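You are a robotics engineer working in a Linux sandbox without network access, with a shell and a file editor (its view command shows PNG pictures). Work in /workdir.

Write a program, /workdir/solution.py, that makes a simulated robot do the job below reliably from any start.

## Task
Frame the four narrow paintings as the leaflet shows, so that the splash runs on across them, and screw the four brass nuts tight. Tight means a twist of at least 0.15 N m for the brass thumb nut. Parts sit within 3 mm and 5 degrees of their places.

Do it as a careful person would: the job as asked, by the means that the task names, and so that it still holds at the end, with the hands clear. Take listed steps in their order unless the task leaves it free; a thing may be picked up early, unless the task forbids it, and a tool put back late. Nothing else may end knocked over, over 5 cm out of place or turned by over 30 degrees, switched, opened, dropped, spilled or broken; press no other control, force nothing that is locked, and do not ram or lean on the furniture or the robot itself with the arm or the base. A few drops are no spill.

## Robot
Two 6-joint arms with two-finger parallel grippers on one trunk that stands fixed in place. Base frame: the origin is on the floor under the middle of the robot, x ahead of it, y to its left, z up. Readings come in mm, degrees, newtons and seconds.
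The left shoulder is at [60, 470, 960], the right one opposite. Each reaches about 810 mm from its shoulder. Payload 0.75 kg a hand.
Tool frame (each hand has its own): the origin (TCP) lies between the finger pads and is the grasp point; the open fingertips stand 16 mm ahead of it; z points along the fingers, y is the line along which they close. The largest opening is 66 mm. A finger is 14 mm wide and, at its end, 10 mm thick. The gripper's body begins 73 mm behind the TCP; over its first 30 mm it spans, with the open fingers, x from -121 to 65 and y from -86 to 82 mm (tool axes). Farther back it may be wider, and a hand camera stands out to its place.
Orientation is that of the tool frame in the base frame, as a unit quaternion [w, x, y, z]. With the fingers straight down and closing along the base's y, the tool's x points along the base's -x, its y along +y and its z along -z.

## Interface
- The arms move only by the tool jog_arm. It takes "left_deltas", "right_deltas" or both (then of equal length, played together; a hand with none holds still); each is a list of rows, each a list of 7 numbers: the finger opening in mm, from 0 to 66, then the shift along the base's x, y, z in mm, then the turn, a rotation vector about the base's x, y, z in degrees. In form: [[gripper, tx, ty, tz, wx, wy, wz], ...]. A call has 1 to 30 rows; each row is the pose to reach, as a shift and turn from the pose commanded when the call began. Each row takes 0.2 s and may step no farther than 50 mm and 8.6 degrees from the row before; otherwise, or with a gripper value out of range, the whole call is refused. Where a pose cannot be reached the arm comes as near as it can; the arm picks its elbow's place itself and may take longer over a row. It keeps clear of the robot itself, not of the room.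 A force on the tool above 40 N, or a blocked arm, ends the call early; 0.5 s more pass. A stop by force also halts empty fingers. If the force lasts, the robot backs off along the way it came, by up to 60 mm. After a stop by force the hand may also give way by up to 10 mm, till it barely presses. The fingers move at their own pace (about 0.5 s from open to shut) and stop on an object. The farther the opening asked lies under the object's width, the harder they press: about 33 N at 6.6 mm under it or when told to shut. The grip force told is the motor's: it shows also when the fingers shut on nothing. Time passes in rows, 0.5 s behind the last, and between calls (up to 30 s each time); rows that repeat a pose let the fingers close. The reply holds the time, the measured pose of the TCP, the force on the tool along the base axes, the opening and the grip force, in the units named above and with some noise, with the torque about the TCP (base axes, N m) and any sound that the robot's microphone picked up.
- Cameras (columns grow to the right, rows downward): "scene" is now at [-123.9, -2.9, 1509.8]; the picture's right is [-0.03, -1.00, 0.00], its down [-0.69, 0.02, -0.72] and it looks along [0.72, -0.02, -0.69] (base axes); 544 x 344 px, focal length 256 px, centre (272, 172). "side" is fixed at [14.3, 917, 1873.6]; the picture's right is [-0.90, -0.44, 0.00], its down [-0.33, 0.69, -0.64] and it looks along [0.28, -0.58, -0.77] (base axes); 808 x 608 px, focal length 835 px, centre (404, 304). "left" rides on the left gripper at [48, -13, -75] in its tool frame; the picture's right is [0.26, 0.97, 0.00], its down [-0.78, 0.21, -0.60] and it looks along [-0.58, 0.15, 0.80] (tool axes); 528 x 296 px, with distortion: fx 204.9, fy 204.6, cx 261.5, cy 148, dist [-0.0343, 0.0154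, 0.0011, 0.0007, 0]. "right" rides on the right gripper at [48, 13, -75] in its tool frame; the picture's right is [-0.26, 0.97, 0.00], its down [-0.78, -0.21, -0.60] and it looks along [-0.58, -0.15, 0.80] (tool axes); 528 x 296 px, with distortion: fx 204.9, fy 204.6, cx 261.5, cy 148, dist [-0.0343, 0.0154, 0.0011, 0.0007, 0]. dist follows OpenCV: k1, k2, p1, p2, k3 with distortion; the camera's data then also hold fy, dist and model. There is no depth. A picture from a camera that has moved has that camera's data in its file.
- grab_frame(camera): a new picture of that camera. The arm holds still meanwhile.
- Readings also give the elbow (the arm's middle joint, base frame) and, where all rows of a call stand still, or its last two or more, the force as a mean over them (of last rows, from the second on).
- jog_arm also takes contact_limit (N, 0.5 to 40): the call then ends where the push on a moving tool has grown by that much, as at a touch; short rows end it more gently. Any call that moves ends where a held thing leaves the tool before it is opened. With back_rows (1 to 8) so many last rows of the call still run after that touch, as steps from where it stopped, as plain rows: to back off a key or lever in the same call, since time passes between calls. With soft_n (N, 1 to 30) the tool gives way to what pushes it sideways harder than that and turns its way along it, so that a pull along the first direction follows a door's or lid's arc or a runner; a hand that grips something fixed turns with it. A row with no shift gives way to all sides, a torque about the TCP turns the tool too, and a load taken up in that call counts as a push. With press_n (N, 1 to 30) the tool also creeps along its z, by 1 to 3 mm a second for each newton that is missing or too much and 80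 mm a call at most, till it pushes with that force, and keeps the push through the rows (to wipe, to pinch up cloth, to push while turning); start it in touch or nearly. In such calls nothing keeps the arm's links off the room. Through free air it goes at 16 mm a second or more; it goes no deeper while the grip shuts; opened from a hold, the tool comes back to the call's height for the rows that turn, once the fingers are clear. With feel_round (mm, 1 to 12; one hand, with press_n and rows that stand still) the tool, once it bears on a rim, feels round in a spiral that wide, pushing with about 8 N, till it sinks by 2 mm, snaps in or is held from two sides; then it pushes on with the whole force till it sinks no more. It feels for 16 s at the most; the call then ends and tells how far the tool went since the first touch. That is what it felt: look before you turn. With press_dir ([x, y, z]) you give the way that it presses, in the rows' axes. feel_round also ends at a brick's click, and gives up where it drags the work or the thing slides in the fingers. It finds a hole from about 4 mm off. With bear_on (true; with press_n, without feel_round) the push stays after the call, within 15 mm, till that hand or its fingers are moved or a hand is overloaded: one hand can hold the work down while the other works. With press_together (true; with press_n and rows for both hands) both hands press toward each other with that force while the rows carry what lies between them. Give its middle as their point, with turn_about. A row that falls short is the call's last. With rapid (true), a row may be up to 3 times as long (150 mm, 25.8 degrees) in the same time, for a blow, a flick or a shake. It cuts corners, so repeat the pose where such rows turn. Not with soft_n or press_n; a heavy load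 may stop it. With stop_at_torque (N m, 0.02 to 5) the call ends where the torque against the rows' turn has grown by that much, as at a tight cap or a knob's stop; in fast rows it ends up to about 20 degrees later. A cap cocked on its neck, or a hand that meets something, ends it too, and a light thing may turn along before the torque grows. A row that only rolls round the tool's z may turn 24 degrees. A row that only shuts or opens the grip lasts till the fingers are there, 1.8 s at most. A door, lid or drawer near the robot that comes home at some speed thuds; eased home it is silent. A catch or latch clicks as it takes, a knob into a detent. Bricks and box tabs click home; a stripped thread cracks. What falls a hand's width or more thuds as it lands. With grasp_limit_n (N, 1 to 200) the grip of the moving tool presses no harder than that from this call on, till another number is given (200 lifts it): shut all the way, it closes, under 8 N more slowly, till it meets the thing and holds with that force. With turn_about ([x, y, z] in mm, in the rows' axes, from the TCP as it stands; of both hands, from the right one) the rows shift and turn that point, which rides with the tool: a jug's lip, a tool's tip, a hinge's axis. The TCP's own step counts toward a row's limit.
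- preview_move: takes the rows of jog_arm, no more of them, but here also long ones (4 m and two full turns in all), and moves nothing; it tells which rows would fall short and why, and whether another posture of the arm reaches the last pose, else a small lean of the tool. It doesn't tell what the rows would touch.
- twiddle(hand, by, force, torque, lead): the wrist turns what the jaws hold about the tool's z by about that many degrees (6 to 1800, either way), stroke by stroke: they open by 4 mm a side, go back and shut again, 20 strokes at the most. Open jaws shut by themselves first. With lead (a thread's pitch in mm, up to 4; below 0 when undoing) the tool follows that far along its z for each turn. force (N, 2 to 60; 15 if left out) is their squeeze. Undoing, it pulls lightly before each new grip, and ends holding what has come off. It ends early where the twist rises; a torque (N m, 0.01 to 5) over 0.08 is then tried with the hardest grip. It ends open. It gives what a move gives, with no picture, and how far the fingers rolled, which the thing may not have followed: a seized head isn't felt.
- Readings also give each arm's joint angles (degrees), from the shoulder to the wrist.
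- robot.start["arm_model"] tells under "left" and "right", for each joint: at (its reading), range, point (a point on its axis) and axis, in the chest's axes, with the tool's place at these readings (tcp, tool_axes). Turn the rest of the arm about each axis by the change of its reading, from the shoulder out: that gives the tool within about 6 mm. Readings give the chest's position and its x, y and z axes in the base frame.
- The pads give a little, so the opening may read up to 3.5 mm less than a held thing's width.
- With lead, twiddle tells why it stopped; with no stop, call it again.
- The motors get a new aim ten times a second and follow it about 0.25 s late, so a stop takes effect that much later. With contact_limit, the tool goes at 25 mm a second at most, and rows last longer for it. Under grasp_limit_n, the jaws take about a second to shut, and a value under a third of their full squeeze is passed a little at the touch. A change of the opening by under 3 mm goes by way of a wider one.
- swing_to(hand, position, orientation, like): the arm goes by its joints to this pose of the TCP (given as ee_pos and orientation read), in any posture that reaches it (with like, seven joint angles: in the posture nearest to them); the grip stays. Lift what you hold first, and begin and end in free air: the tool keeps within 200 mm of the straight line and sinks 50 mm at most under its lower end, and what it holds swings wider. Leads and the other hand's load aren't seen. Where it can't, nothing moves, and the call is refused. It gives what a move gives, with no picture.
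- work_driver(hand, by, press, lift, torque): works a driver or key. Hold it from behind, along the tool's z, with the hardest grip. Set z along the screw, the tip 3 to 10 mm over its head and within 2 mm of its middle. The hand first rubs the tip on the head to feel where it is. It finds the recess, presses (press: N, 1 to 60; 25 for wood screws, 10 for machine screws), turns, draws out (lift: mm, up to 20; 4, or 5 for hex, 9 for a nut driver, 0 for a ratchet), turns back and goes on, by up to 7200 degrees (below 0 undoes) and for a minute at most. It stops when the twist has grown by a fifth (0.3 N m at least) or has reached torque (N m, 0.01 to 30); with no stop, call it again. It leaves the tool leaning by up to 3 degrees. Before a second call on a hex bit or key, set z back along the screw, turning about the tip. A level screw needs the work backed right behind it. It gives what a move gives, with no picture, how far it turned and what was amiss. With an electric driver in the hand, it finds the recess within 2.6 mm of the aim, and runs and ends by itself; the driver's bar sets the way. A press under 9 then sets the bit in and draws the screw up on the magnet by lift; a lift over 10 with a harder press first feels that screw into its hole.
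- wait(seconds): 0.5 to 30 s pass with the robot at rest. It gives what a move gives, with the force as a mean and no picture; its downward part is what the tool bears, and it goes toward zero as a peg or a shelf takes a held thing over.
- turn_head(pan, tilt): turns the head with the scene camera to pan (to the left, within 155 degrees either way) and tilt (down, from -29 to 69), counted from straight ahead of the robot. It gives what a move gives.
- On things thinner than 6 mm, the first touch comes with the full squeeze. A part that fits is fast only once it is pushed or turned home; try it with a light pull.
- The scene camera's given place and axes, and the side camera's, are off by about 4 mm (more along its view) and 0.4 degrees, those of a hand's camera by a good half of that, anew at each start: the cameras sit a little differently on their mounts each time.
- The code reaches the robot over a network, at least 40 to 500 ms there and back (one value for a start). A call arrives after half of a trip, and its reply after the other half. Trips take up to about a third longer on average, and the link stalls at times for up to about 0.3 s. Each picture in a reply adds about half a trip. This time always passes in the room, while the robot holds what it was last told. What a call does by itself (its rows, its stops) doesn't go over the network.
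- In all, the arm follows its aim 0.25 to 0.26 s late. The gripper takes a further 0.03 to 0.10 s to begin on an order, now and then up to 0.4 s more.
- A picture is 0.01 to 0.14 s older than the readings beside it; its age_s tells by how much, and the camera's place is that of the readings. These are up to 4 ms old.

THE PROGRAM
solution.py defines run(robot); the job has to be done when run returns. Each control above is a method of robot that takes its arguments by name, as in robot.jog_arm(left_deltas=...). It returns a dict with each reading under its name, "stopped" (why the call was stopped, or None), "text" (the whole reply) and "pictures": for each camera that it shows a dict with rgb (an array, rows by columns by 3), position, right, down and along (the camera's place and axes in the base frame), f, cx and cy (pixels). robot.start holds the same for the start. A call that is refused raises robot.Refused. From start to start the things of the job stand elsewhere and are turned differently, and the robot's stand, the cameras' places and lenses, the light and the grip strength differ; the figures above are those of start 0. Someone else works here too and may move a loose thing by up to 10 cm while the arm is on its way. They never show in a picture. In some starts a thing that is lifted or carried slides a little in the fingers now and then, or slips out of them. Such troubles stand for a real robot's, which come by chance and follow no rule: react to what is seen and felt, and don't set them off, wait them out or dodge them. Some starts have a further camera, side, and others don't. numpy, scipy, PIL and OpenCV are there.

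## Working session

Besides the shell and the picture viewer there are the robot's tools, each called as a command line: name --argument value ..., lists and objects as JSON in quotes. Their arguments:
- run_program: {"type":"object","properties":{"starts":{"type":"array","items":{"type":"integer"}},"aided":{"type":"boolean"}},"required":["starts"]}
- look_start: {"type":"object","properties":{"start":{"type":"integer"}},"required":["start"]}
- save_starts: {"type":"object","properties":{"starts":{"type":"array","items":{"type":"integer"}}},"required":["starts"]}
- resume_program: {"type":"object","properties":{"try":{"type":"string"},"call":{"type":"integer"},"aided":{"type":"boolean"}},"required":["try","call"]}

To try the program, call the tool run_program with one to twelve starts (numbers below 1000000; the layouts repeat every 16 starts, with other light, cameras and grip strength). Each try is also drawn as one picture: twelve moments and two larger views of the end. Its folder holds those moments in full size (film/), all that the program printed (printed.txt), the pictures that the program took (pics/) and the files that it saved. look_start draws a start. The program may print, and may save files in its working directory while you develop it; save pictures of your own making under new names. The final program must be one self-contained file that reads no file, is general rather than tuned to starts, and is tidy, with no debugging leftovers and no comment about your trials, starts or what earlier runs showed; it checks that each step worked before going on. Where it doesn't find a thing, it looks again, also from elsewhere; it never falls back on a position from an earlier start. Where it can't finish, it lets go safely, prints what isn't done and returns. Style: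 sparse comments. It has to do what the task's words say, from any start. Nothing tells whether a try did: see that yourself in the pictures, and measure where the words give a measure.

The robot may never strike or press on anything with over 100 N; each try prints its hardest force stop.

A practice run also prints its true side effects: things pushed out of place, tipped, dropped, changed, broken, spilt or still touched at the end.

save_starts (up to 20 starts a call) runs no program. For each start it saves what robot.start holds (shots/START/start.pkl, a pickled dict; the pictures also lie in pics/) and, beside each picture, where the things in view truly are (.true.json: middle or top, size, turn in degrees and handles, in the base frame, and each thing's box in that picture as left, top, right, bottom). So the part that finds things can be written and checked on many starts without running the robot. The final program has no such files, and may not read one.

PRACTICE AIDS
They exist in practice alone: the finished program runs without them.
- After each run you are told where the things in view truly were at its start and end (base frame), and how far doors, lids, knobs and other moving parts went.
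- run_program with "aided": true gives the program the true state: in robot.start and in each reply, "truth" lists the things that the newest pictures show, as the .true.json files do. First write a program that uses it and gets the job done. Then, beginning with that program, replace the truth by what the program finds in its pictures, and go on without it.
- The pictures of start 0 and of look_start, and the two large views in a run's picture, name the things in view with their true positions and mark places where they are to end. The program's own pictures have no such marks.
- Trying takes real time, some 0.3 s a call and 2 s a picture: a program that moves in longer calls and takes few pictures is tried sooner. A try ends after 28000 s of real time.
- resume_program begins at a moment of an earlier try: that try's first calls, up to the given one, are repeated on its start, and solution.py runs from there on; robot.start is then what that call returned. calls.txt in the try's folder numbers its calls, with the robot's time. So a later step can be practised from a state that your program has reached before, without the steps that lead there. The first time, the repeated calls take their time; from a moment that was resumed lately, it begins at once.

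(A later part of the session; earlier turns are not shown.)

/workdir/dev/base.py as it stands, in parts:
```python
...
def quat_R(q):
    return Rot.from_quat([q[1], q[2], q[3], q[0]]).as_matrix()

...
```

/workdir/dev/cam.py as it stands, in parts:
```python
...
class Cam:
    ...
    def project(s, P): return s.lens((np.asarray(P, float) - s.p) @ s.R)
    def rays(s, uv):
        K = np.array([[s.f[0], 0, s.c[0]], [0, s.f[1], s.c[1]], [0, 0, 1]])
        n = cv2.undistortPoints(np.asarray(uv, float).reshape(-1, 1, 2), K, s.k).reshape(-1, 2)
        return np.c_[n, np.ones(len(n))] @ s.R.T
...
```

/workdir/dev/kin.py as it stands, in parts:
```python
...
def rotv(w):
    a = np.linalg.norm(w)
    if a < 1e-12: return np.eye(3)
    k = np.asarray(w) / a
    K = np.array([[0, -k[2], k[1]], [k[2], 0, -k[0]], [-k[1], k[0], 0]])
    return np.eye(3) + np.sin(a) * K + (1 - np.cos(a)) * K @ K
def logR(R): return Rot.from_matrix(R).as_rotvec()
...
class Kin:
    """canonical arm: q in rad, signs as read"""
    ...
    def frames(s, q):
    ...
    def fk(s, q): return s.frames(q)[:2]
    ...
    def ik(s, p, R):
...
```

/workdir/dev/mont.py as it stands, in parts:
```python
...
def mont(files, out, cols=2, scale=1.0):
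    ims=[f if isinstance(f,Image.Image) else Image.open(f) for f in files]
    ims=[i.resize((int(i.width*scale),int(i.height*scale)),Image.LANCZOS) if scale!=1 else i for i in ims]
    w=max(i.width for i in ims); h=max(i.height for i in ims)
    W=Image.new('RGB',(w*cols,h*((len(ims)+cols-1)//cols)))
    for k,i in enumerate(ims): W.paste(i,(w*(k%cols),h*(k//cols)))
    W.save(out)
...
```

View /workdir/pics/m.png

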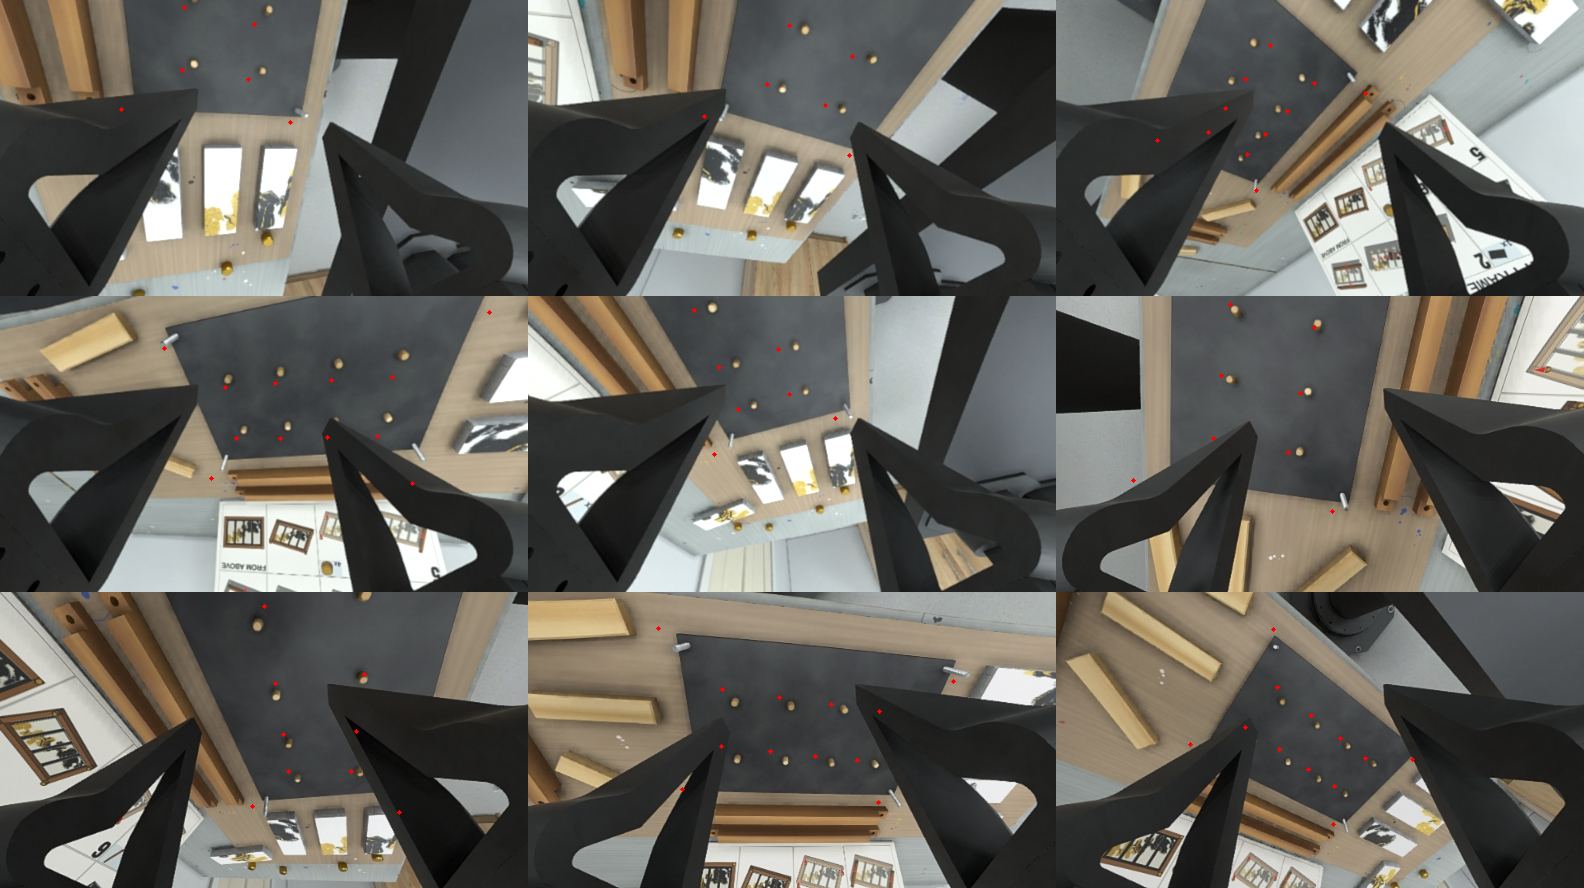

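```bash
cd /workdir; cat > dev/track0.py <<'EOF'
import numpy as np, cv2
from kin import *; from cam import *
from scipy import ndimage as ndi
def seg(a, b, n1, n2, step):
    a, b = np.array(a, float), np.array(b, float); L = np.linalg.norm(b - a); n = max(1, int(round(L / step)))
    t = (np.arange(n) + .5) / n
    return np.c_[a + t[:, None] * (b - a), np.tile(np.r_[(b - a) / L, n1, n2], (n, 1))]
def box_edges(lo, hi, step):
    out = []; B = np.array([lo, hi], float); I = np.eye(3)
    for k in range(3):
        i, j = (k + 1) % 3, (k + 2) % 3
        for si in (0, 1):
            for sj in (0, 1):
                a = B[0].copy(); a[i] = B[si, i]; a[j] = B[sj, j]; b = a.copy(); b[k] = B[1, k]
                out.append(seg(a, b, I[i] * (2 * si - 1), I[j] * (2 * sj - 1), step))
    return np.vstack(out)
def pin_outline(c, r, z0, z1, ch, eye, n=12):
    """silhouette of a chamfered pin"""
    a = np.arctan2(eye[1] - c[1], eye[0] - c[0]); out = []
    d = np.hypot(eye[0] - c[0], eye[1] - c[1]); half = np.arccos(min(r / d, 1))
    for s in (-1, 1):
        u = np.array([np.cos(a + s * half), np.sin(a + s * half), 0])
        for z in np.linspace(z0 + 1, z1 - ch - .5, max(2, int((z1 - z0) / 4))):
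            out.append(np.r_[np.r_[c, z] + r * u, 0, 0, 1, u])
    for t in np.linspace(-1, 1, 5):
        u = np.array([np.cos(a + t * half * .7), np.sin(a + t * half * .7), 0])
        out.append(np.r_[np.r_[c, z0] + r * u, -u[1], u[0], 0, u])
        el = np.arctan2(eye[2] - z1, d)
        b = a + np.pi + t * (np.pi - half) * .6; u = np.array([np.cos(b), np.sin(b), 0])
        steep = (eye - np.r_[c, z1]) @ (u + [0, 0, 1]) > 0
        out.append(np.r_[np.r_[c, z1 - ch] + r * u if steep else np.r_[c, z1] + (r - ch) * u, -u[1], u[0], 0, u])
    return np.array(out)
def board_pts(eye, g):
    E = box_edges([-107, -154.5, 0], [107, 154.5, g['th']], 8)
    v = eye - E[:, :3]; f1 = (v * E[:, 6:9]).sum(1) > 0; f2 = (v * E[:, 9:12]).sum(1) > 0
    E = E[f1 != f2]; out = [np.c_[E[:, :6], E[:, 6:9] + E[:, 9:12], -np.ones(len(E))]]
    for x in (-40, 40):
        for y in (-97.5, -32.5, 32.5, 97.5):
            o = pin_outline(np.array([x, y]), g['pr'], g['th'], g['ph'], g['pc'], eye); out.append(np.c_[o, np.ones(len(o))])
    return np.vstack(out)
def measure(cam, img, P, T, N, pol, rng):
    u = cam.project(P); t = cam.project(P + .1 * T) - u; t /= np.linalg.norm(t, axis=1)[:, None] + 1e-9
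    n = np.c_[-t[:, 1], t[:, 0]]; n *= np.sign(((cam.project(P + .1 * N) - u) * n).sum(1))[:, None]
    s = np.arange(-rng - 1, rng + 1.01, .5)
    xy = (u[:, None] + s[None, :, None] * n[:, None]).astype(np.float32)
    pr = cv2.remap(img, xy[..., 0], xy[..., 1], cv2.INTER_CUBIC, borderMode=cv2.BORDER_REPLICATE)
    g = -(pr[:, 2:] - pr[:, :-2]) * pol[:, None]
    k = np.clip(np.argmax(g[:, 1:-1], 1) + 1, 1, g.shape[1] - 2); i = np.arange(len(g))
    a, b, c = g[i, k - 1], g[i, k], g[i, k + 1]
    off = s[k + 1] + .5 * np.clip((a - c) / (2 * (a - 2 * b + c) - 1e-9), -1, 1)
    return u, n, off, b
def fit_board(cam, origin, mask, g, rngs=(4, 3, 2, 2)):
    img = cv2.GaussianBlur(cam.rgb[..., 0].astype(np.float32), (0, 0), .5)
    for rng in rngs:
        S = board_pts(cam.p - origin, g); P = S[:, :3] + origin
        u = cam.project(P); ok = (u[:, 0] > 4) & (u[:, 0] < cam.w - 5) & (u[:, 1] > 4) & (u[:, 1] < cam.h - 5) & ((P - cam.p) @ cam.R[:, 2] > 20)
        ok[ok] = ~mask[u[ok, 1].astype(int), u[ok, 0].astype(int)]
        S, P = S[ok], P[ok]
        u, n, off, st = measure(cam, img, P, S[:, 3:6], S[:, 6:9], S[:, 9], rng)
        tgt = (u * n).sum(1) + off; w0 = np.clip(st / 15, 0, 1) ** 2
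        for it in range(4):
            r = tgt - (cam.project(P) * n).sum(1); Jm = np.zeros((len(P), 6)); u0 = cam.project(P)
            for k in range(6):
                d = np.zeros(6); d[k] = 1e-3
                Jm[:, k] = ((cam.project(P - d[:3] - np.cross(d[3:], P - cam.p) / 100) - u0) * n).sum(1) / 1e-3
            w = w0 / (1 + (r / (rng / 4)) ** 2) ** 2
            H = Jm.T @ (Jm * w[:, None]) + 1e-4 * np.eye(6); d = np.linalg.solve(H, Jm.T @ (w * r))
            cam.p = cam.p + d[:3]; cam.R = rotv(d[3:] / 100) @ cam.R
    return dict(S=S, r=r, w=w, u=u, H=H)
EOF
cat > dev/pnp0.py <<'EOF'
import sys,pickle; sys.path.insert(0,'dev')
from track0 import *; from base import *; from mont import mont
from PIL import Image
def finger_mask(L,h):
    st=np.array([r['pictures'][h]['rgb'].max(2) for n,kw,r in L if n=='grab_frame' and kw['camera']==h])
    return ndi.binary_dilation(np.percentile(st,97,axis=0)<75,iterations=4)
def pnp(L,origin,g):
    out=[]; masks={h:finger_mask(L,h) for h in ('left','right')}; last=None
    PG=np.array([[x,y,g['th']+5] for x in (-40,40) for y in (-97.5,-32.5,32.5,97.5)])+origin
    for name,kw,r in L:
        if name=='jog_arm': cmd=r['cmd'] if 'cmd' in r else None
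        if name!='grab_frame': last=r; continue
        h=kw['camera']; c=Cam(r['pictures'][h]); c0=Cam(r['pictures'][h])
        im=c.rgb.astype(float); b=ndi.gaussian_filter(im[...,0]-im[...,2],1.5)-np.maximum(0,ndi.maximum_filter(ndi.minimum_filter(im[...,0]-im[...,2],11),1))*3
        dark=ndi.median_filter(im[...,0],21)<105
        sc=ndi.gaussian_filter(np.clip(b,0,40)*dark,2.5)
        best=(-1,)
        uv=c.project(PG)
        for wz in range(-6,7,2):
            Rz=rotv(np.radians(wz)*c.R[:,2]); c.R=Rz@c0.R; u=c.project(PG)
            dx,dy=np.meshgrid(np.arange(-30,31),np.arange(-30,31))
            v=ndi.map_coordinates(sc,[u[:,1,None,None]+dy,u[:,0,None,None]+dx],order=1).sum(0)*np.exp(-(dx**2+dy**2)/2/35**2)
            k=np.unravel_index(v.argmax(),v.shape)
            if v[k]>best[0]: best=(v[k],u+[dx[k],dy[k]])
        c.R=c0.R; a=(PG-c.p); a/=np.linalg.norm(a,axis=1)[:,None]; d=c.rays(best[1]); d/=np.linalg.norm(d,axis=1)[:,None]
        ok=(np.abs(best[1]-[264,148])<[264,148]).all(1)
        c.R=Rot.align_vectors(a[ok],d[ok])[0].as_matrix()@c.R
        f=fit_board(c,origin,masks[h],g,(8,6,4,3,2,2))
        out.append(dict(h=h,c=c,c0=c0,f=f,last=last,cmd=cmd))
    return out
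if __name__=='__main__':
    np.set_printoptions(precision=2,suppress=True,linewidth=200,formatter={'float':lambda x:'%6.2f'%x})
    L=pickle.load(open('runs/003_start0/log.pkl','rb'))
    g=dict(th=6,ph=17,pr=4,pc=1.2)
    out=pnp(L,np.array([403,45,746.]),g); ims=[]
    for o in out:
        c,c0,f,h=o['c'],o['c0'],o['f'],o['h']
        dR=c.R@c0.R.T; p=np.array(o['last'][h+'_ee_pos']); pt=c.p+dR@(p-c0.p); R=quat_R(o['last'][h+'_orientation'])
        good=f['w']>.2
        print(h[0],len(f['r']),good.sum(),'%.2f'%np.sqrt(np.mean(f['r'][good]**2)),'dp',pt-p,'dw',np.degrees(logR(dR)),'tool dp',(pt-p)@R,'dw',np.degrees(logR(dR))@R,'sd',(np.sqrt(np.diag(np.linalg.inv(f['H'])))[:3]*.3).round(1).tolist())
        im=cv2.resize(c.rgb,None,fx=2,fy=2,interpolation=cv2.INTER_CUBIC)
        for u,gd in zip(f['u'],good): cv2.circle(im,tuple(int(round(2*x+.5)) for x in u),1,(0,255,0) if gd else (255,0,0),-1)
        ims.append(Image.fromarray(im))
    mont(ims[0:60:30],'pics/m.png',1)
    pickle.dump(out,open('dev/pnp3.pkl','wb'))
EOF
python dev/pnp0.py
```

```text
l 88 67 0.15 dp [ -3.16  -3.85  -7.85] dw [  4.51  -5.06  -3.30] tool dp [  0.88   0.63   9.23] dw [  3.54  -5.71   3.42] sd [0.9, 1.2, 0.2]
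l 175 129 0.21 dp [ -0.99  -7.48  -0.16] dw [  2.84  -5.90  -2.54] tool dp [  7.08   1.68   2.00] dw [  5.20  -2.11   4.23] sd [0.9, 0.7, 0.2]
l 131 101 0.19 dp [ -1.23  -6.88  -3.79] dw [  2.85  -5.67  -2.76] tool dp [  3.95  -5.62   4.02] dw [  0.11  -6.58   2.14] sd [0.3, 0.3, 0.2]
l 118 89 0.15 dp [  0.99  -9.72   0.91] dw [  2.44  -5.68  -3.36] tool dp [  8.91  -3.90  -1.30] dw [  4.87  -3.94   3.22] sd [0.5, 0.4, 0.2]
l 170 126 0.20 dp [ -2.29  -8.50  -1.76] dw [  1.83  -5.86  -3.46] tool dp [  1.54  -8.46   2.56] dw [ -2.39  -5.36   3.89] sd [0.2, 0.2, 0.1]
l 199 174 0.20 dp [  0.98 -13.21   7.05] dw [  1.23  -4.94  -5.28] tool dp [ -5.58  12.26  -6.62] dw [ -3.84   3.45   5.21] sd [0.5, 0.4, 0.4]
l 172 140 0.23 dp [  0.47  -9.21   1.59] dw [  1.98  -5.75  -2.42] tool dp [ -2.04  -8.71  -2.77] dw [ -2.94  -5.59   1.68] sd [0.7, 0.5, 0.3]
l 110 78 0.12 dp [  0.85  -6.21  -3.25] dw [  3.45  -5.11  -2.44] tool dp [  6.21  -0.45   3.34] dw [  5.52  -3.02   2.09] sd [0.6, 0.6, 0.3]
l 115 91 0.18 dp [ -3.08  -5.59  -3.46] dw [  4.60  -4.55  -3.59] tool dp [  3.75   3.40   5.20] dw [  2.42  -4.23   5.57] sd [0.7, 0.9, 0.3]
l 164 132 0.21 dp [  0.25 -11.73   1.24] dw [  1.46  -5.59  -4.62] tool dp [  5.67 -10.04  -2.52] dw [  2.22  -5.77   4.07] sd [0.2, 0.2, 0.2]
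l 119 104 0.19 dp [ -2.97  -9.99   0.26] dw [  1.97  -5.41  -5.06] tool dp [  9.52  -3.75   1.98] dw [  2.17  -3.61   6.40] sd [0.3, 0.4, 0.3]
l 139 102 0.17 dp [ -0.16  -9.03   1.66] dw [  3.19  -5.65  -2.08] tool dp [  9.17   0.45  -0.37] dw [  5.40  -2.57   3.27] sd [1.0, 0.9, 0.3]
l 102 79 0.22 dp [ -3.96  -9.93  -0.11] dw [  2.79  -5.50  -5.15] tool dp [ 10.06   2.77   2.37] dw [  3.52  -2.62   6.74] sd [0.5, 0.5, 0.2]
l 88 67 0.15 dp [ -2.94  -4.63  -4.61] dw [  3.39  -5.34  -3.76] tool dp [  3.60  -1.87   5.91] dw [ -1.45  -5.61   4.53] sd [0.6, 0.6, 0.2]
l 170 141 0.18 dp [  2.50  -4.98   2.59] dw [  3.24  -4.92  -3.20] tool dp [ -5.66  -0.05  -2.40] dw [ -5.75   0.45   3.43] sd [0.9, 0.5, 0.3]
l 129 100 0.22 dp [ -0.32  -8.19  -1.40] dw [  2.51  -5.57  -2.55] tool dp [  2.88  -7.75   0.87] dw [ -0.72  -6.30   1.92] sd [0.3, 0.3, 0.1]
l 163 127 0.20 dp [  0.94 -11.73   6.18] dw [  1.58  -5.09  -4.41] tool dp [ -7.19   3.90 -10.47] dw [ -6.39   1.90   1.85] sd [0.3, 0.2, 0.1]
l 205 177 0.22 dp [  0.75  -5.15  -2.18] dw [  2.34  -5.41  -3.16] tool dp [ -5.35  -1.58   0.80] dw [ -6.56  -0.23   1.31] sd [0.4, 0.3, 0.2]
l 129 99 0.16 dp [ -0.28  -8.49  -0.20] dw [  2.36  -5.65  -2.31] tool dp [  0.00  -8.47  -0.68] dw [ -2.67  -5.77   1.57] sd [0.6, 0.5, 0.2]
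l 185 154 0.19 dp [ -0.66  -4.06  -5.05] dw [  3.03  -5.07  -2.49] tool dp [ -4.15  -1.47   4.80] dw [ -6.32   0.11   1.05] sd [0.6, 0.3, 0.2]
l 218 181 0.20 dp [  3.32  -3.86   0.24] dw [  2.79  -4.71  -4.11] tool dp [ -2.95   4.09  -0.73] dw [ -4.07   4.18   3.59] sd [0.5, 0.2, 0.2]
l 195 163 0.21 dp [ -2.65  -8.08  -1.99] dw [  1.42  -6.01  -3.39] tool dp [ -0.43  -8.10   3.24] dw [ -3.41  -4.50   4.21] sd [0.3, 0.3, 0.2]
l 156 131 0.20 dp [ -0.37  -8.97   1.69] dw [  1.73  -5.43  -4.55] tool dp [ -7.64  -4.49  -2.23] dw [ -5.64  -1.54   4.35] sd [0.3, 0.2, 0.3]
l 191 159 0.19 dp [  1.93  -8.43   1.25] dw [  1.34  -4.80  -5.45] tool dp [ -7.53   3.90  -2.13] dw [ -5.01   2.32   4.90] sd [0.2, 0.2, 0.2]
l 207 176 0.21 dp [ -0.39  -7.93  -0.17] dw [  1.30  -5.89  -2.94] tool dp [ -5.86  -4.78  -2.44] dw [ -6.13  -2.62   0.73] sd [0.4, 0.4, 0.3]
l 177 160 0.20 dp [ -1.35  -4.59  -2.79] dw [  2.39  -6.08  -4.02] tool dp [ -1.92  -4.03   3.28] dw [ -5.63  -2.50   4.57] sd [0.6, 0.4, 0.6]
l 99 77 0.16 dp [  1.59  -9.57   1.18] dw [  2.42  -5.60  -3.74] tool dp [  4.54  -8.19  -2.79] dw [  1.95  -6.32   2.73] sd [0.6, 0.5, 0.3]
l 115 84 0.18 dp [ -1.10  -4.20  -7.62] dw [  4.46  -4.58  -2.12] tool dp [  1.50  -1.01   8.58] dw [  3.68  -5.15   2.30] sd [0.8, 1.1, 0.5]
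l 136 107 0.19 dp [ -0.26  -8.86  -2.79] dw [  2.46  -5.69  -1.49] tool dp [  7.88  -4.39   2.24] dw [  3.85  -5.04   0.68] sd [0.7, 0.6, 0.3]
l 210 182 0.20 dp [  0.99  -7.04   0.78] dw [  1.84  -5.70  -4.01] tool dp [ -6.43  -3.02  -0.87] dw [ -5.76  -1.73   3.97] sd [0.4, 0.4, 0.4]
r 132 100 0.20 dp [  0.90  -9.07  -2.24] dw [  0.08   2.91  -5.29] tool dp [  5.00  -7.48   2.69] dw [ -1.08   3.04   5.10] sd [0.4, 0.3, 0.3]
r 190 135 0.21 dp [  1.57  -4.64   1.58] dw [ -0.61   4.60  -3.19] tool dp [ -3.68  -0.93  -3.47] dw [  2.50   1.43   4.84] sd [0.8, 0.6, 0.1]
r 193 154 0.18 dp [  2.05 -11.05  -2.47] dw [ -0.24   2.77  -5.53] tool dp [  8.29  -7.52   2.66] dw [ -1.46   2.62   5.41] sd [0.2, 0.2, 0.2]
r 117 100 0.22 dp [  2.10  -7.34  -1.20] dw [ -0.15   3.35  -4.45] tool dp [ -7.48  -1.71   0.94] dw [  3.00   0.85   4.62] sd [0.8, 0.7, 0.3]
r 101 80 0.22 dp [  1.47  -5.78   0.13] dw [ -0.02   3.63  -4.63] tool dp [ -5.70  -1.56  -0.82] dw [  2.67   1.47   5.03] sd [0.4, 0.6, 0.2]
r 135 94 0.17 dp [  2.14  -3.40   1.50] dw [ -0.03   4.72  -3.84] tool dp [ -3.21   0.68  -2.76] dw [  2.42   1.29   5.43] sd [0.4, 0.4, 0.1]
r 144 110 0.19 dp [  0.90  -6.78  -1.40] dw [ -0.39   3.67  -5.17] tool dp [  0.05  -6.97   0.20] dw [  0.38   2.75   5.71] sd [0.2, 0.2, 0.2]
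r 110 86 0.23 dp [  2.22  -5.41  -1.05] dw [ -0.07   3.92  -4.97] tool dp [ -5.46  -2.35   0.12] dw [  2.40   1.60   5.64] sd [0.4, 0.4, 0.1]
r 130 86 0.20 dp [ -0.89  -6.25   1.10] dw [ -0.49   3.30  -4.66] tool dp [  3.55  -5.15  -1.37] dw [ -1.25   2.76   4.87] sd [0.4, 0.2, 0.2]
r 154 109 0.16 dp [  0.92  -4.67   5.00] dw [ -1.27   3.97  -3.12] tool dp [ -0.67  -3.24  -6.06] dw [  1.45   2.51   4.32] sd [0.5, 0.4, 0.1]
r 95 69 0.21 dp [  4.38  -2.78   1.05] dw [ -0.34   5.00  -4.41] tool dp [ -2.98   3.93  -1.93] dw [  3.33   0.26   5.77] sd [1.0, 1.4, 0.3]
r 182 152 0.20 dp [  1.35  -6.73   0.03] dw [ -0.98   3.58  -4.46] tool dp [ -2.85  -6.16  -1.00] dw [  1.51   2.64   4.94] sd [0.4, 0.4, 0.3]
r 151 105 0.14 dp [  1.72 -10.15  -2.17] dw [  0.40   3.35  -5.09] tool dp [ 10.32  -0.55   1.97] dw [ -3.14   0.21   5.23] sd [0.4, 0.2, 0.1]
r 211 149 0.17 dp [  1.07  -9.16   0.56] dw [ -0.12   3.48  -4.47] tool dp [  8.29   4.02  -0.72] dw [ -2.74  -2.14   4.47] sd [0.3, 0.2, 0.3]
r 126 104 0.19 dp [  4.46 -11.62  -1.59] dw [ -0.21   3.81  -4.25] tool dp [ 12.30   2.31   0.91] dw [ -3.29  -0.96   4.57] sd [0.7, 0.6, 0.4]
r 131 111 0.16 dp [  0.03  -8.68  -0.18] dw [ -0.48   2.62  -5.23] tool dp [  5.05  -6.97   1.13] dw [ -1.30   2.98   4.89] sd [0.5, 0.3, 0.4]
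r 161 121 0.17 dp [  0.09  -7.50  -0.22] dw [  0.02   3.94  -4.58] tool dp [  6.51  -3.52  -1.24] dw [ -2.72   1.23   5.25] sd [0.3, 0.2, 0.2]
r 205 151 0.15 dp [  1.93 -10.56  -2.57] dw [  0.74   3.16  -5.40] tool dp [  9.23   5.13   3.24] dw [ -2.99  -1.50   5.33] sd [0.6, 0.2, 0.3]
r 197 159 0.20 dp [  2.26 -12.13  -0.51] dw [  0.07   1.65  -5.06] tool dp [ 11.01   2.67   4.92] dw [ -3.32  -0.42   4.14] sd [0.3, 0.2, 0.1]
r 195 166 0.22 dp [  0.19  -7.76   0.50] dw [ -0.99   3.29  -4.71] tool dp [  3.15  -7.05  -1.00] dw [ -0.64   2.99   4.96] sd [0.3, 0.3, 0.2]
r 159 113 0.19 dp [  0.83  -4.73   1.86] dw [ -0.70   4.17  -3.44] tool dp [ -3.36  -2.06  -3.31] dw [  2.38   1.67   4.61] sd [1.1, 1.0, 0.2]
r 192 145 0.20 dp [  0.99  -7.37   1.98] dw [ -1.20   3.80  -3.82] tool dp [  3.04  -6.11  -3.55] dw [ -1.04   2.80   4.64] sd [0.3, 0.3, 0.1]
r 98 62 0.19 dp [  2.63  -2.81   0.47] dw [  0.64   4.84  -4.30] tool dp [ -2.67   2.37  -1.52] dw [  2.85   1.03   5.76] sd [0.4, 0.6, 0.3]
r 129 99 0.19 dp [  0.13  -3.35   2.56] dw [ -1.58   3.46  -4.66] tool dp [  0.08  -3.15  -2.81] dw [  0.84   2.94   5.19] sd [0.3, 0.3, 0.2]
r 181 151 0.23 dp [  1.66  -5.64   0.18] dw [ -0.83   3.79  -4.41] tool dp [ -3.97  -4.21  -1.05] dw [  2.10   2.38   4.94] sd [0.6, 0.4, 0.3]
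r 176 129 0.17 dp [  2.11  -2.48   4.36] dw [ -0.63   5.02  -3.68] tool dp [ -0.80   0.37  -5.37] dw [  1.11   2.62   5.57] sd [0.4, 0.2, 0.2]
r 203 164 0.17 dp [  0.24  -8.25   2.29] dw [ -1.08   3.17  -4.22] tool dp [  7.09  -4.28  -2.18] dw [ -2.57   1.98   4.30] sd [0.6, 0.5, 0.5]
r 180 151 0.18 dp [  0.89  -6.29   1.48] dw [ -0.93   3.98  -4.33] tool dp [  0.10  -5.80  -2.97] dw [  0.01   2.89   5.21] sd [0.2, 0.3, 0.2]
r 144 96 0.19 dp [  2.29  -3.41   2.00] dw [ -0.18   4.68  -3.77] tool dp [ -2.85   1.27  -3.34] dw [  2.62   1.01   5.31] sd [0.5, 0.6, 0.2]
r 161 119 0.20 dp [  0.95  -5.48   4.25] dw [ -1.46   3.78  -3.26] tool dp [ -1.43  -4.24  -5.38] dw [  1.51   2.53   4.29] sd [0.5, 0.3, 0.1]
```

View /workdir/pics/m.png

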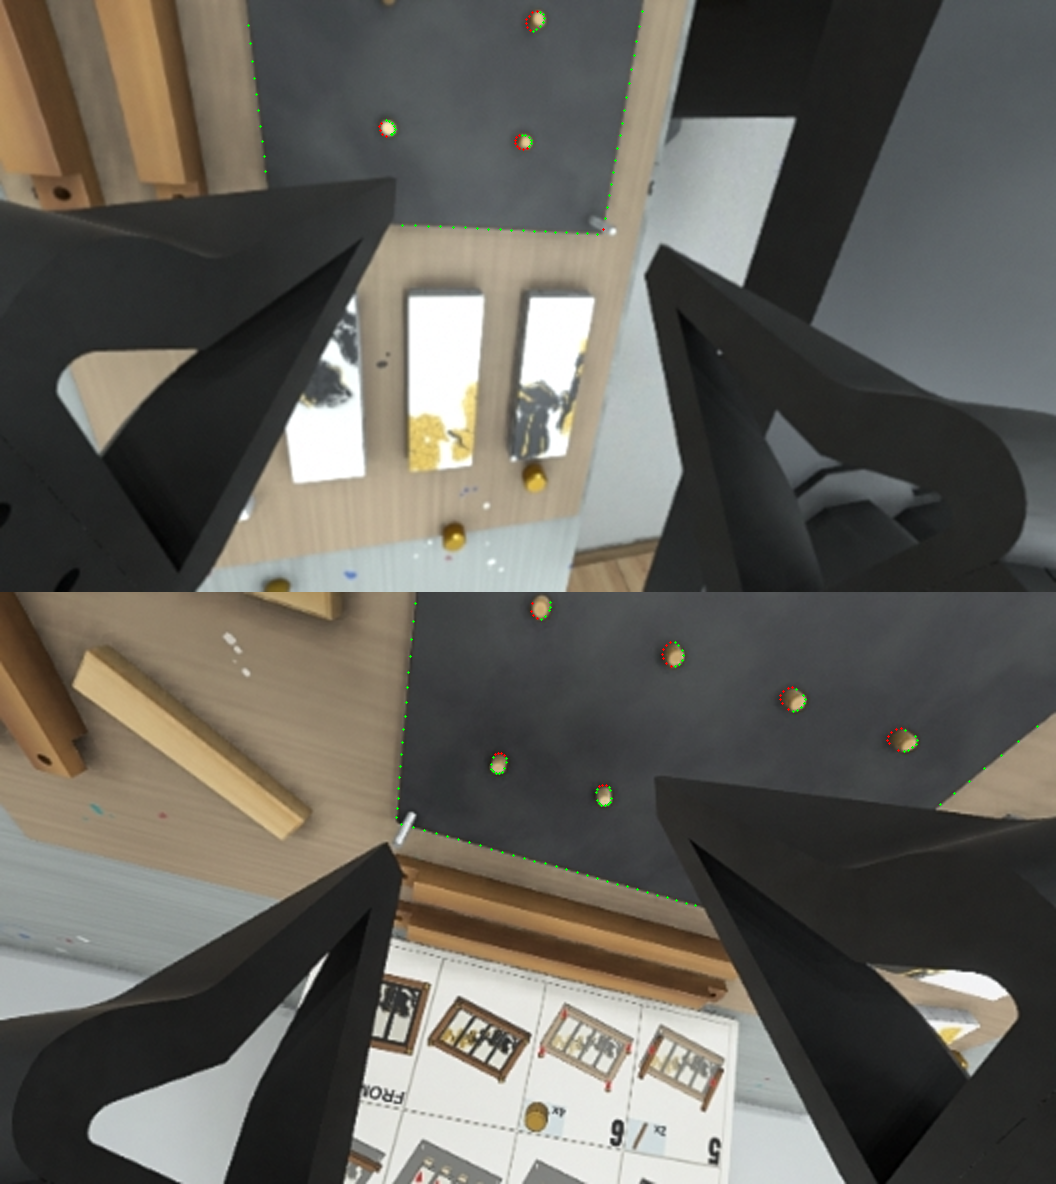

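```bash
cd /workdir; cat > dev/fiterr.py <<'EOF'
import sys,pickle; sys.path.insert(0,'dev')
from track0 import *; from base import *
from scipy.optimize import least_squares
np.set_printoptions(precision=2,suppress=True,linewidth=200,formatter={'float':lambda x:'%6.2f'%x})
out=pickle.load(open('dev/pnp3.pkl','rb'))
def grav(K,q):
    p,R,ax,pt=K.frames(q)
    ms=[(.8,(pt[1]+pt[2])/2),(.8,(pt[2]+pt[3])/2),(.9,pt[3]+R[:,2]*70)]
    t=np.zeros(6)
    for j in range(1,6):
        for k,(m,c) in enumerate(ms):
            if j<=k+1 or k==2: t[j]+=ax[j]@np.cross(c-pt[j],[0,0,-9.81*m])/1000
    return t
for h in ('left','right'):
    K=Kin(h); D=[]
    for o in out:
        if o['h']!=h: continue
        p=np.array(o['last'][h+'_ee_pos']); Rq=quat_R(o['last'][h+'_orientation'])
        q=K.ik(p,Rq); p,R=K.fk(q); c0=o['c0']
        D.append(dict(q=q,p=p,R=R,cp=R.T@(c0.p-p),cR=R.T@c0.R,c=o['c'],H=o['f']['H'],g=grav(K,q),e=q-K.ik(*o['cmd'][h])))
    print(h,'cam in tool',np.mean([d['cp'] for d in D],0),np.std([d['cp'] for d in D],0),np.degrees(np.std([logR(d['cR']@D[0]['cR'].T) for d in D],0)))
    names=dict(off=6,cam=6,base=6,grav=6,err=6,tcp=3,gain=6)
    def model(x,d,use):
        P={};i=0
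        for n in use: P[n]=x[i:i+names[n]]; i+=names[n]
        q=d['q'].copy()
        if 'off' in P: q+=np.radians(P['off'])
        if 'grav' in P: q+=np.radians(P['grav']*d['g'])
        if 'err' in P: q+=P['err']*d['e']
        if 'gain' in P: q+=np.radians(P['gain']*d['q'])
        p,R=K.fk(q)
        if 'tcp' in P: R=rotv(np.radians(P['tcp']))@R
        if 'base' in P: B=rotv(np.radians(P['base'][3:])); p=B@(p-K.sh)+K.sh+P['base'][:3]; R=B@R
        cp,cR=d['cp'],d['cR']
        if 'cam' in P: cp=cp+P['cam'][:3]; cR=rotv(np.radians(P['cam'][3:]))@cR
        return p+R@cp,R@cR,P
    for use in (['off','cam'],['off','cam','base'],['off','cam','grav'],['off','cam','tcp'],['off','cam','base','tcp'],['off','cam','grav','err'],['off','cam','base','grav','err'],['off','cam','base','grav','err','tcp','gain']):
        def errs(x):
            E=[]
            for d in D:
                p,R,P=model(x,d,use); E.append(np.r_[d['c'].p-p,logR(d['c'].R@R.T)*100])
            return np.array(E),P
        Ws=[np.linalg.cholesky(np.linalg.inv(np.linalg.inv(d['H'])*.5**2+np.diag([.5]*3+[.3]*3)**2)).T for d in D]
        f=lambda x:np.r_[np.concatenate([W@e for W,e in zip(Ws,errs(x)[0])]),x*.1]
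        r=least_squares(f,np.zeros(sum(names[n] for n in use)),loss='soft_l1')
        E,P=errs(r.x); print(use,'cost %.0f'%r.cost,'rms',E[:,:3].std(0),np.degrees(E[:,3:].std(0)/100))
        for k,v in P.items(): print('      ',k,v)
EOF
python dev/fiterr.py
```

```text
left cam in tool [ 47.91 -12.86 -75.07] [  0.44   0.50   0.19] [  0.10   0.06   0.04]
['off', 'cam'] cost 57 rms [  1.31   1.13   0.79] [  0.17   0.32   0.06]
       off [  2.72   0.14  -0.05  -5.84  -1.58  -0.98]
       cam [  0.61  -1.90   0.04   0.22  -0.23  -1.47]
['off', 'cam', 'base'] cost 15 rms [  0.89   0.50   0.60] [  0.09   0.18   0.05]
       off [  0.83   0.19  -0.33  -5.66  -1.68  -0.41]
       cam [  1.39  -0.33  -0.16   0.09  -0.19   0.19]
       base [ -7.70  -4.72  -0.52   0.24  -0.15  -0.83]
['off', 'cam', 'grav'] cost 53 rms [  1.28   1.13   0.82] [  0.20   0.28   0.05]
       off [  2.74  -0.25   0.03  -5.85  -1.56  -0.15]
       cam [  0.62  -1.17   0.54   0.23  -0.22  -0.65]
       grav [  0.00   0.04  -0.02   0.26  -0.20   0.00]
['off', 'cam', 'tcp'] cost 43 rms [  1.19   1.01   0.73] [  0.10   0.21   0.04]
       off [  2.68   0.20  -0.08  -5.68  -1.51  -0.79]
       cam [  0.76  -0.97  -0.35   0.13  -0.21  -0.34]
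       tcp [ -0.09  -0.35   0.85]
['off', 'cam', 'base', 'tcp'] cost 14 rms [  0.88   0.48   0.59] [  0.09   0.18   0.05]
       off [  0.84   0.06  -0.32  -5.73  -1.63  -0.14]
       cam [  1.43  -0.12  -0.23   0.09  -0.18   0.49]
       base [ -7.64  -4.98  -0.13   0.43  -0.10  -0.84]
       tcp [ -0.20   0.04   0.06]
['off', 'cam', 'grav', 'err'] cost 52 rms [  1.25   1.15   0.79] [  0.20   0.28   0.05]
       off [  2.74  -0.22   0.08  -5.86  -1.57  -0.04]
       cam [  0.36  -1.29   0.48   0.27  -0.26  -0.55]
       grav [ -0.00   0.03  -0.02   0.36  -0.27  -0.00]
       err [  0.07  -0.00   0.03  -0.05  -0.01  -0.01]
['off', 'cam', 'base', 'grav', 'err'] cost 14 rms [  0.87   0.49   0.60] [  0.09   0.18   0.05]
       off [  0.83  -0.14  -0.26  -5.67  -1.68  -0.44]
       cam [  1.28  -0.45  -0.62   0.10  -0.20   0.16]
       base [ -7.61  -4.89  -1.25   0.39  -0.01  -0.83]
       grav [ -0.00   0.01  -0.00  -0.29  -0.21  -0.00]
       err [  0.04   0.00   0.01  -0.01   0.01  -0.02]
['off', 'cam', 'base', 'grav', 'err', 'tcp', 'gain'] cost 13 rms [  0.86   0.49   0.58] [  0.09   0.18   0.05]
       off [  0.86  -0.13  -0.72  -5.77  -1.84  -0.20]
       cam [  1.32  -0.22  -0.61   0.07  -0.19   0.46]
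       base [ -7.76  -4.66  -0.33   0.58   0.02  -0.86]
       grav [  0.00   0.00   0.06   0.80  -0.12  -0.00]
       err [  0.05   0.00   0.01   0.01   0.00  -0.01]
       tcp [ -0.20   0.09   0.13]
       gain [ -0.02   0.07   0.12   0.69   0.12  -0.01]
right cam in tool [ 47.73  12.92 -75.48] [  0.42   0.32   0.22] [  0.09   0.06   0.05]
['off', 'cam'] cost 53 rms [  0.68   1.11   0.48] [  0.21   0.17   0.09]
       off [ -1.49   0.57  -1.10   2.40   2.73   5.74]
       cam [  2.60  -1.48   1.05   0.16  -0.13  -2.57]
['off', 'cam', 'base'] cost 14 rms [  0.63   0.57   0.31] [  0.12   0.12   0.04]
       off [ -0.35  -0.07  -0.15   2.24   2.39   2.98]
       cam [  1.85   1.77   2.08   0.05  -0.19   0.93]
       base [  7.61  -2.54   0.66   0.04   0.18  -0.35]
['off', 'cam', 'grav'] cost 47 rms [  0.61   1.14   0.37] [  0.24   0.13   0.08]
       off [ -1.48   1.22  -0.14   2.37   2.73   6.16]
       cam [  2.84  -1.91   0.20   0.11  -0.18  -2.99]
       grav [ -0.00  -0.06  -0.28  -0.55   0.34   0.00]
['off', 'cam', 'tcp'] cost 28 rms [  0.77   0.76   0.37] [  0.12   0.12   0.04]
       off [ -1.43   0.12  -0.64   2.17   2.26   4.28]
       cam [  2.12   0.48   2.94   0.03  -0.15  -0.26]
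       tcp [ -0.25   0.45   0.86]
['off', 'cam', 'base', 'tcp'] cost 14 rms [  0.64   0.56   0.29] [  0.12   0.12   0.04]
       off [ -0.39   0.07  -0.19   2.23   2.33   3.10]
       cam [  1.89   1.70   2.12   0.02  -0.19   0.93]
       base [  6.64  -2.39  -0.36   0.22   0.05  -0.39]
       tcp [ -0.14   0.10   0.22]
['off', 'cam', 'grav', 'err'] cost 42 rms [  0.63   1.03   0.30] [  0.22   0.15   0.08]
       off [ -1.47   1.06  -0.11   2.34   2.64   5.39]
       cam [  2.60  -1.12   0.48   0.27  -0.07  -2.22]
       grav [  0.00  -0.05  -0.27  -0.78   0.22  -0.00]
       err [  0.17   0.01   0.01   0.19   0.04   0.20]
['off', 'cam', 'base', 'grav', 'err'] cost 12 rms [  0.58   0.58   0.24] [  0.12   0.11   0.04]
       off [ -0.33   0.14   0.61   2.24   2.38   3.23]
       cam [  1.82   1.67   1.91   0.04  -0.20   0.69]
       base [  7.42  -3.04   1.21   0.02   0.20  -0.33]
       grav [ -0.00  -0.01  -0.24  -0.07   0.11   0.00]
       err [  0.06   0.01   0.01  -0.00   0.01   0.03]
['off', 'cam', 'base', 'grav', 'err', 'tcp', 'gain'] cost 12 rms [  0.57   0.57   0.24] [  0.12   0.11   0.04]
       off [ -0.33   0.04   1.01   2.25   2.10   3.31]
       cam [  1.88   1.64   1.68   0.02  -0.19   0.72]
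       base [  6.66  -2.79   1.08   0.06   0.16  -0.33]
       grav [ -0.00   0.02  -0.33   0.70   0.40   0.00]
       err [  0.05   0.01   0.01   0.01   0.00   0.01]
       tcp [ -0.06   0.01   0.21]
       gain [ -0.10  -0.18  -0.02   0.43   0.13   0.00]
```

```bash
cd /workdir
python - <<'EOF'
import sys,pickle; sys.path.insert(0,'dev')
from kin import *; from base import *
np.set_printoptions(precision=2,suppress=True,linewidth=200,formatter={'float':lambda x:'%5.1f'%x})
out=pickle.load(open('dev/pnp3.pkl','rb'))
h='left';K=Kin(h); rows=[]; prev=None
for o in out[:30]:
    r=o['last']; p=np.array(r[h+'_ee_pos']); R=quat_R(r[h+'_orientation']); pc,Rc=o['cmd'][h]
    q=K.ik(p,R); qc=K.ik(pc,Rc); A=rotv([0,0,-qc[0]])
    d=''.join('+' if x>0 else '-' for x in qc-prev) if prev is not None else '      '; prev=qc
    rows.append((qc[5],'%s %s dp %s dw %s e %s F %s T %s'%(np.degrees(qc).round().astype(int),d,(p-pc)@A,np.degrees(logR(R@Rc.T))@A,np.degrees(q-qc),np.array(r[h+'_contact_force'])@A,np.array(r[h+'_wrist_torque'])@A*10)))
for r in sorted(rows): print(r[1])
EOF
```

```text
[ 61   2 112 -25  56 -67] +-+--- dp [ -1.7  -0.8  -5.8] dw [ -1.3   2.3   0.5] e [ -0.5   1.3  -1.1   2.0   1.7  -1.6] F [  5.9   0.1  -1.1] T [ -0.5  -0.1   0.0]
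[ 42  19  88  -1  75 -62] +-+--- dp [ -2.3   1.1  -9.9] dw [ -1.1   2.8   0.6] e [ -0.6   2.0  -1.0   1.1   1.8  -0.4] F [  6.7  -0.5   0.4] T [ -0.5   1.6   0.3]
[ 54  20 101  -9  61 -45] +-+--- dp [ -4.2   0.1  -8.9] dw [ -1.3   2.2   0.6] e [ -0.6   1.4  -0.3   1.5   1.0  -0.9] F [  7.6   0.2  -2.1] T [ -0.2   1.9   0.7]
[ 59  47  57 -25  91 -37] +-+--- dp [ -4.9   0.5 -17.7] dw [ -1.2   2.4   0.9] e [ -0.5   2.2  -0.6   1.3   0.8  -0.3] F [ 13.6   0.9  -0.8] T [ -0.4   1.7   1.0]
[ 40  13  85  -2  78 -22] +-+-+- dp [  1.6   1.2  -9.8] dw [ -1.0   1.6   0.4] e [ -0.6   1.7  -0.6   1.0   0.5  -0.3] F [  8.4  -0.0   0.5] T [ -0.5  -1.7   0.3]
[ 40  37  58  11 101 -15] --+++- dp [  0.0   0.4 -12.0] dw [ -0.8   1.6   0.5] e [ -0.4   1.6  -0.1   0.8   0.1   0.1] F [ 10.7  -0.5   1.0] T [  0.4  -1.5   0.5]
[ 48  34  64   1  98 -14] --++++ dp [ -1.6  -0.2 -14.4] dw [ -0.7   2.1  -0.0] e [ -0.2   1.9  -0.1   0.6   0.3  -0.3] F [ 11.8   0.1  -0.2] T [  0.3   0.9  -0.6]
[53 28 82 -7 69 -6] --+--- dp [ -4.1  -1.5 -13.9] dw [ -0.9   2.0   0.2] e [ -0.2   1.5   0.2   1.0   0.2  -0.4] F [  9.7  -0.3  -1.7] T [ -0.2   1.7   0.7]
[53 11 95 -3 73 -3] +-+--- dp [ -0.9  -0.4  -8.2] dw [ -0.7   1.4   0.4] e [ -0.3   1.2  -0.1   0.8   0.3  -0.1] F [  9.4   0.1   0.5] T [  0.3   1.4   0.0]
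[ 46   7 101   5  67   1] --++-- dp [ -2.0  -0.0  -6.6] dw [ -0.4   1.5   0.1] e [ -0.2   0.9   0.0   0.4   0.5  -0.1] F [  6.6  -0.2  -0.3] T [  0.7   1.7  -0.4]
[ 59  38  57  -7 104   4] ++-+++ dp [ -2.6   1.4   1.2] dw [ -0.5  -0.0   0.0] e [ -0.3  -0.7   1.0   0.4  -0.4  -0.3] F [-11.2   1.0  -2.9] T [  0.3  -1.7  -0.3]
[57 31 71  6 71 34] ++-+-+ dp [ -5.3   0.6   0.1] dw [ -0.3   0.2   0.1] e [ -0.2  -1.0   1.7   0.3  -0.5  -0.2] F [ -9.0  -0.3  -1.2] T [ -0.7   1.5  -0.4]
[54 32 56 -5 98 44] -+-+++ dp [ -2.4  -1.8   0.5] dw [ -0.0  -0.2  -0.5] e [  0.2  -0.9   1.4  -0.0  -0.7  -0.2] F [-12.1  -0.7  -3.3] T [  0.1  -1.7  -0.1]
[53 42 60  5 75 47] ++++-- dp [ -3.8   1.3  -0.3] dw [  0.4  -0.2   0.4] e [  0.0  -1.1   2.1  -0.4  -1.3   0.4] F [-11.7   0.7  -0.2] T [  0.6  -1.9   0.1]
[50 42 46 -1 98 48] ++--++ dp [ -2.7   0.9  -0.0] dw [  0.2  -0.2  -0.1] e [ -0.0  -1.1   2.0  -0.2  -1.1  -0.1] F [-13.5   0.5  -2.4] T [ -0.7  -1.3   0.1]
[34 38 71 17 70 56] -+-++- dp [ -4.9  -0.9  -0.4] dw [  0.4   0.2   0.7] e [  0.2  -1.0   1.8  -0.4  -0.9   0.8] F [-10.2  -0.3  -0.7] T [ -0.1  -1.9   1.1]
[48 52 39  2 96 67] ++-+++ dp [ -2.5   1.7   0.4] dw [  0.7   0.0  -0.0] e [  0.1  -1.0   1.7  -0.7  -0.8   0.0] F [-11.9   1.3  -1.2] T [  0.4  -1.4  -0.3]
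[44 50 45  9 93 75] -+-++- dp [ -3.2   1.0   0.4] dw [  0.5   0.1   0.8] e [  0.1  -1.1   1.9  -0.4  -0.9   0.7] F [-13.7   0.4  -1.5] T [ -0.3  -1.4   0.5]
[50 39 63 -5 86 90] ++--++ dp [ -4.0   0.7   0.3] dw [  0.7   0.1  -0.1] e [  0.2  -0.8   1.5  -0.7  -0.5   0.3] F [ -9.1   0.3  -0.4] T [ -0.4  -1.6  -0.3]
[58 32 78 -7 73 92] ++--+- dp [ -5.3   0.2   1.3] dw [  0.7  -0.1   0.1] e [  0.3  -1.1   1.7  -0.7  -0.6   0.7] F [ -8.9   0.4  -0.6] T [ -0.3  -1.7  -0.2]
[ 50  11 110   9  43  95] --++-+ dp [ -3.0  -0.4  -8.2] dw [  0.9   1.9   0.4] e [  0.6   1.1  -0.3  -1.8   0.8   2.2] F [  6.8  -0.9  -1.7] T [ -0.0   1.2   0.1]
[ 26  15  94  26  54 102] --++-- dp [ -1.1  -0.5 -12.5] dw [  1.1   2.4   0.5] e [  0.6   1.6  -0.6  -2.0   0.7   2.3] F [  7.6  -0.8  -0.8] T [  0.7   1.1  -0.1]
[ 30  25  83  27  78 109]        dp [ -1.0  -0.2   4.6] dw [  1.2   0.4  -0.4] e [  0.5  -0.2  -0.9  -1.4   1.2   1.1] F [ -0.2   0.1   2.7] T [  0.4   1.1  -0.9]
[ 49  46  37   7 106 112] ++--+- dp [ -2.4   1.0   0.8] dw [  1.1   0.7   0.4] e [  0.3  -0.0  -0.1  -1.0   0.8   0.6] F [-14.2  -0.2  -3.7] T [ -0.4  -1.6   0.4]
[ 27  32  60  25  89 114] ---+++ dp [ -2.3  -0.6 -19.1] dw [  1.5   3.1  -0.3] e [  0.6   2.2  -0.4  -1.5   1.0   0.9] F [  0.5  -1.0  -3.7] T [  0.4   0.2  -0.2]
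[ 44  17 104  12  41 118] --++-- dp [ -4.3  -0.5 -11.2] dw [  1.2   2.4   0.3] e [  0.7   1.4  -0.3  -2.3   1.1   2.4] F [  8.6   0.4  -0.7] T [  0.3   2.1  -0.2]
[ 51  38  60  -3  80 124] +-+--+ dp [ -3.4   0.7 -19.1] dw [  0.9   2.9  -0.0] e [  0.3   2.3  -0.5  -0.9   1.0   0.3] F [ 12.8  -0.8  -1.0] T [ -0.3   1.8   0.1]
[ 44  31  57   1  79 137] -+--++ dp [ -2.5  -1.6  -0.4] dw [  1.0   1.2  -0.0] e [  0.5   0.5  -0.9  -1.1   1.6   0.5] F [-11.0  -0.8  -4.6] T [  0.3  -1.6  -0.4]
[ 39  45  49   9  91 138] -+-+-+ dp [ -2.1  -0.7   2.2] dw [  1.4   0.9  -0.6] e [  0.6   0.3  -1.1  -1.4   1.7   0.3] F [ -0.8  -0.5   2.1] T [  0.3   1.7  -0.4]
[ 46  24  71   8  70 139] +----+ dp [ -4.8   0.4  -5.6] dw [  0.8   1.9   0.2] e [  0.3   0.4   0.1  -1.1   1.4   0.8] F [ -6.4  -0.2  -2.2] T [ -0.5   1.3  -0.3]
```

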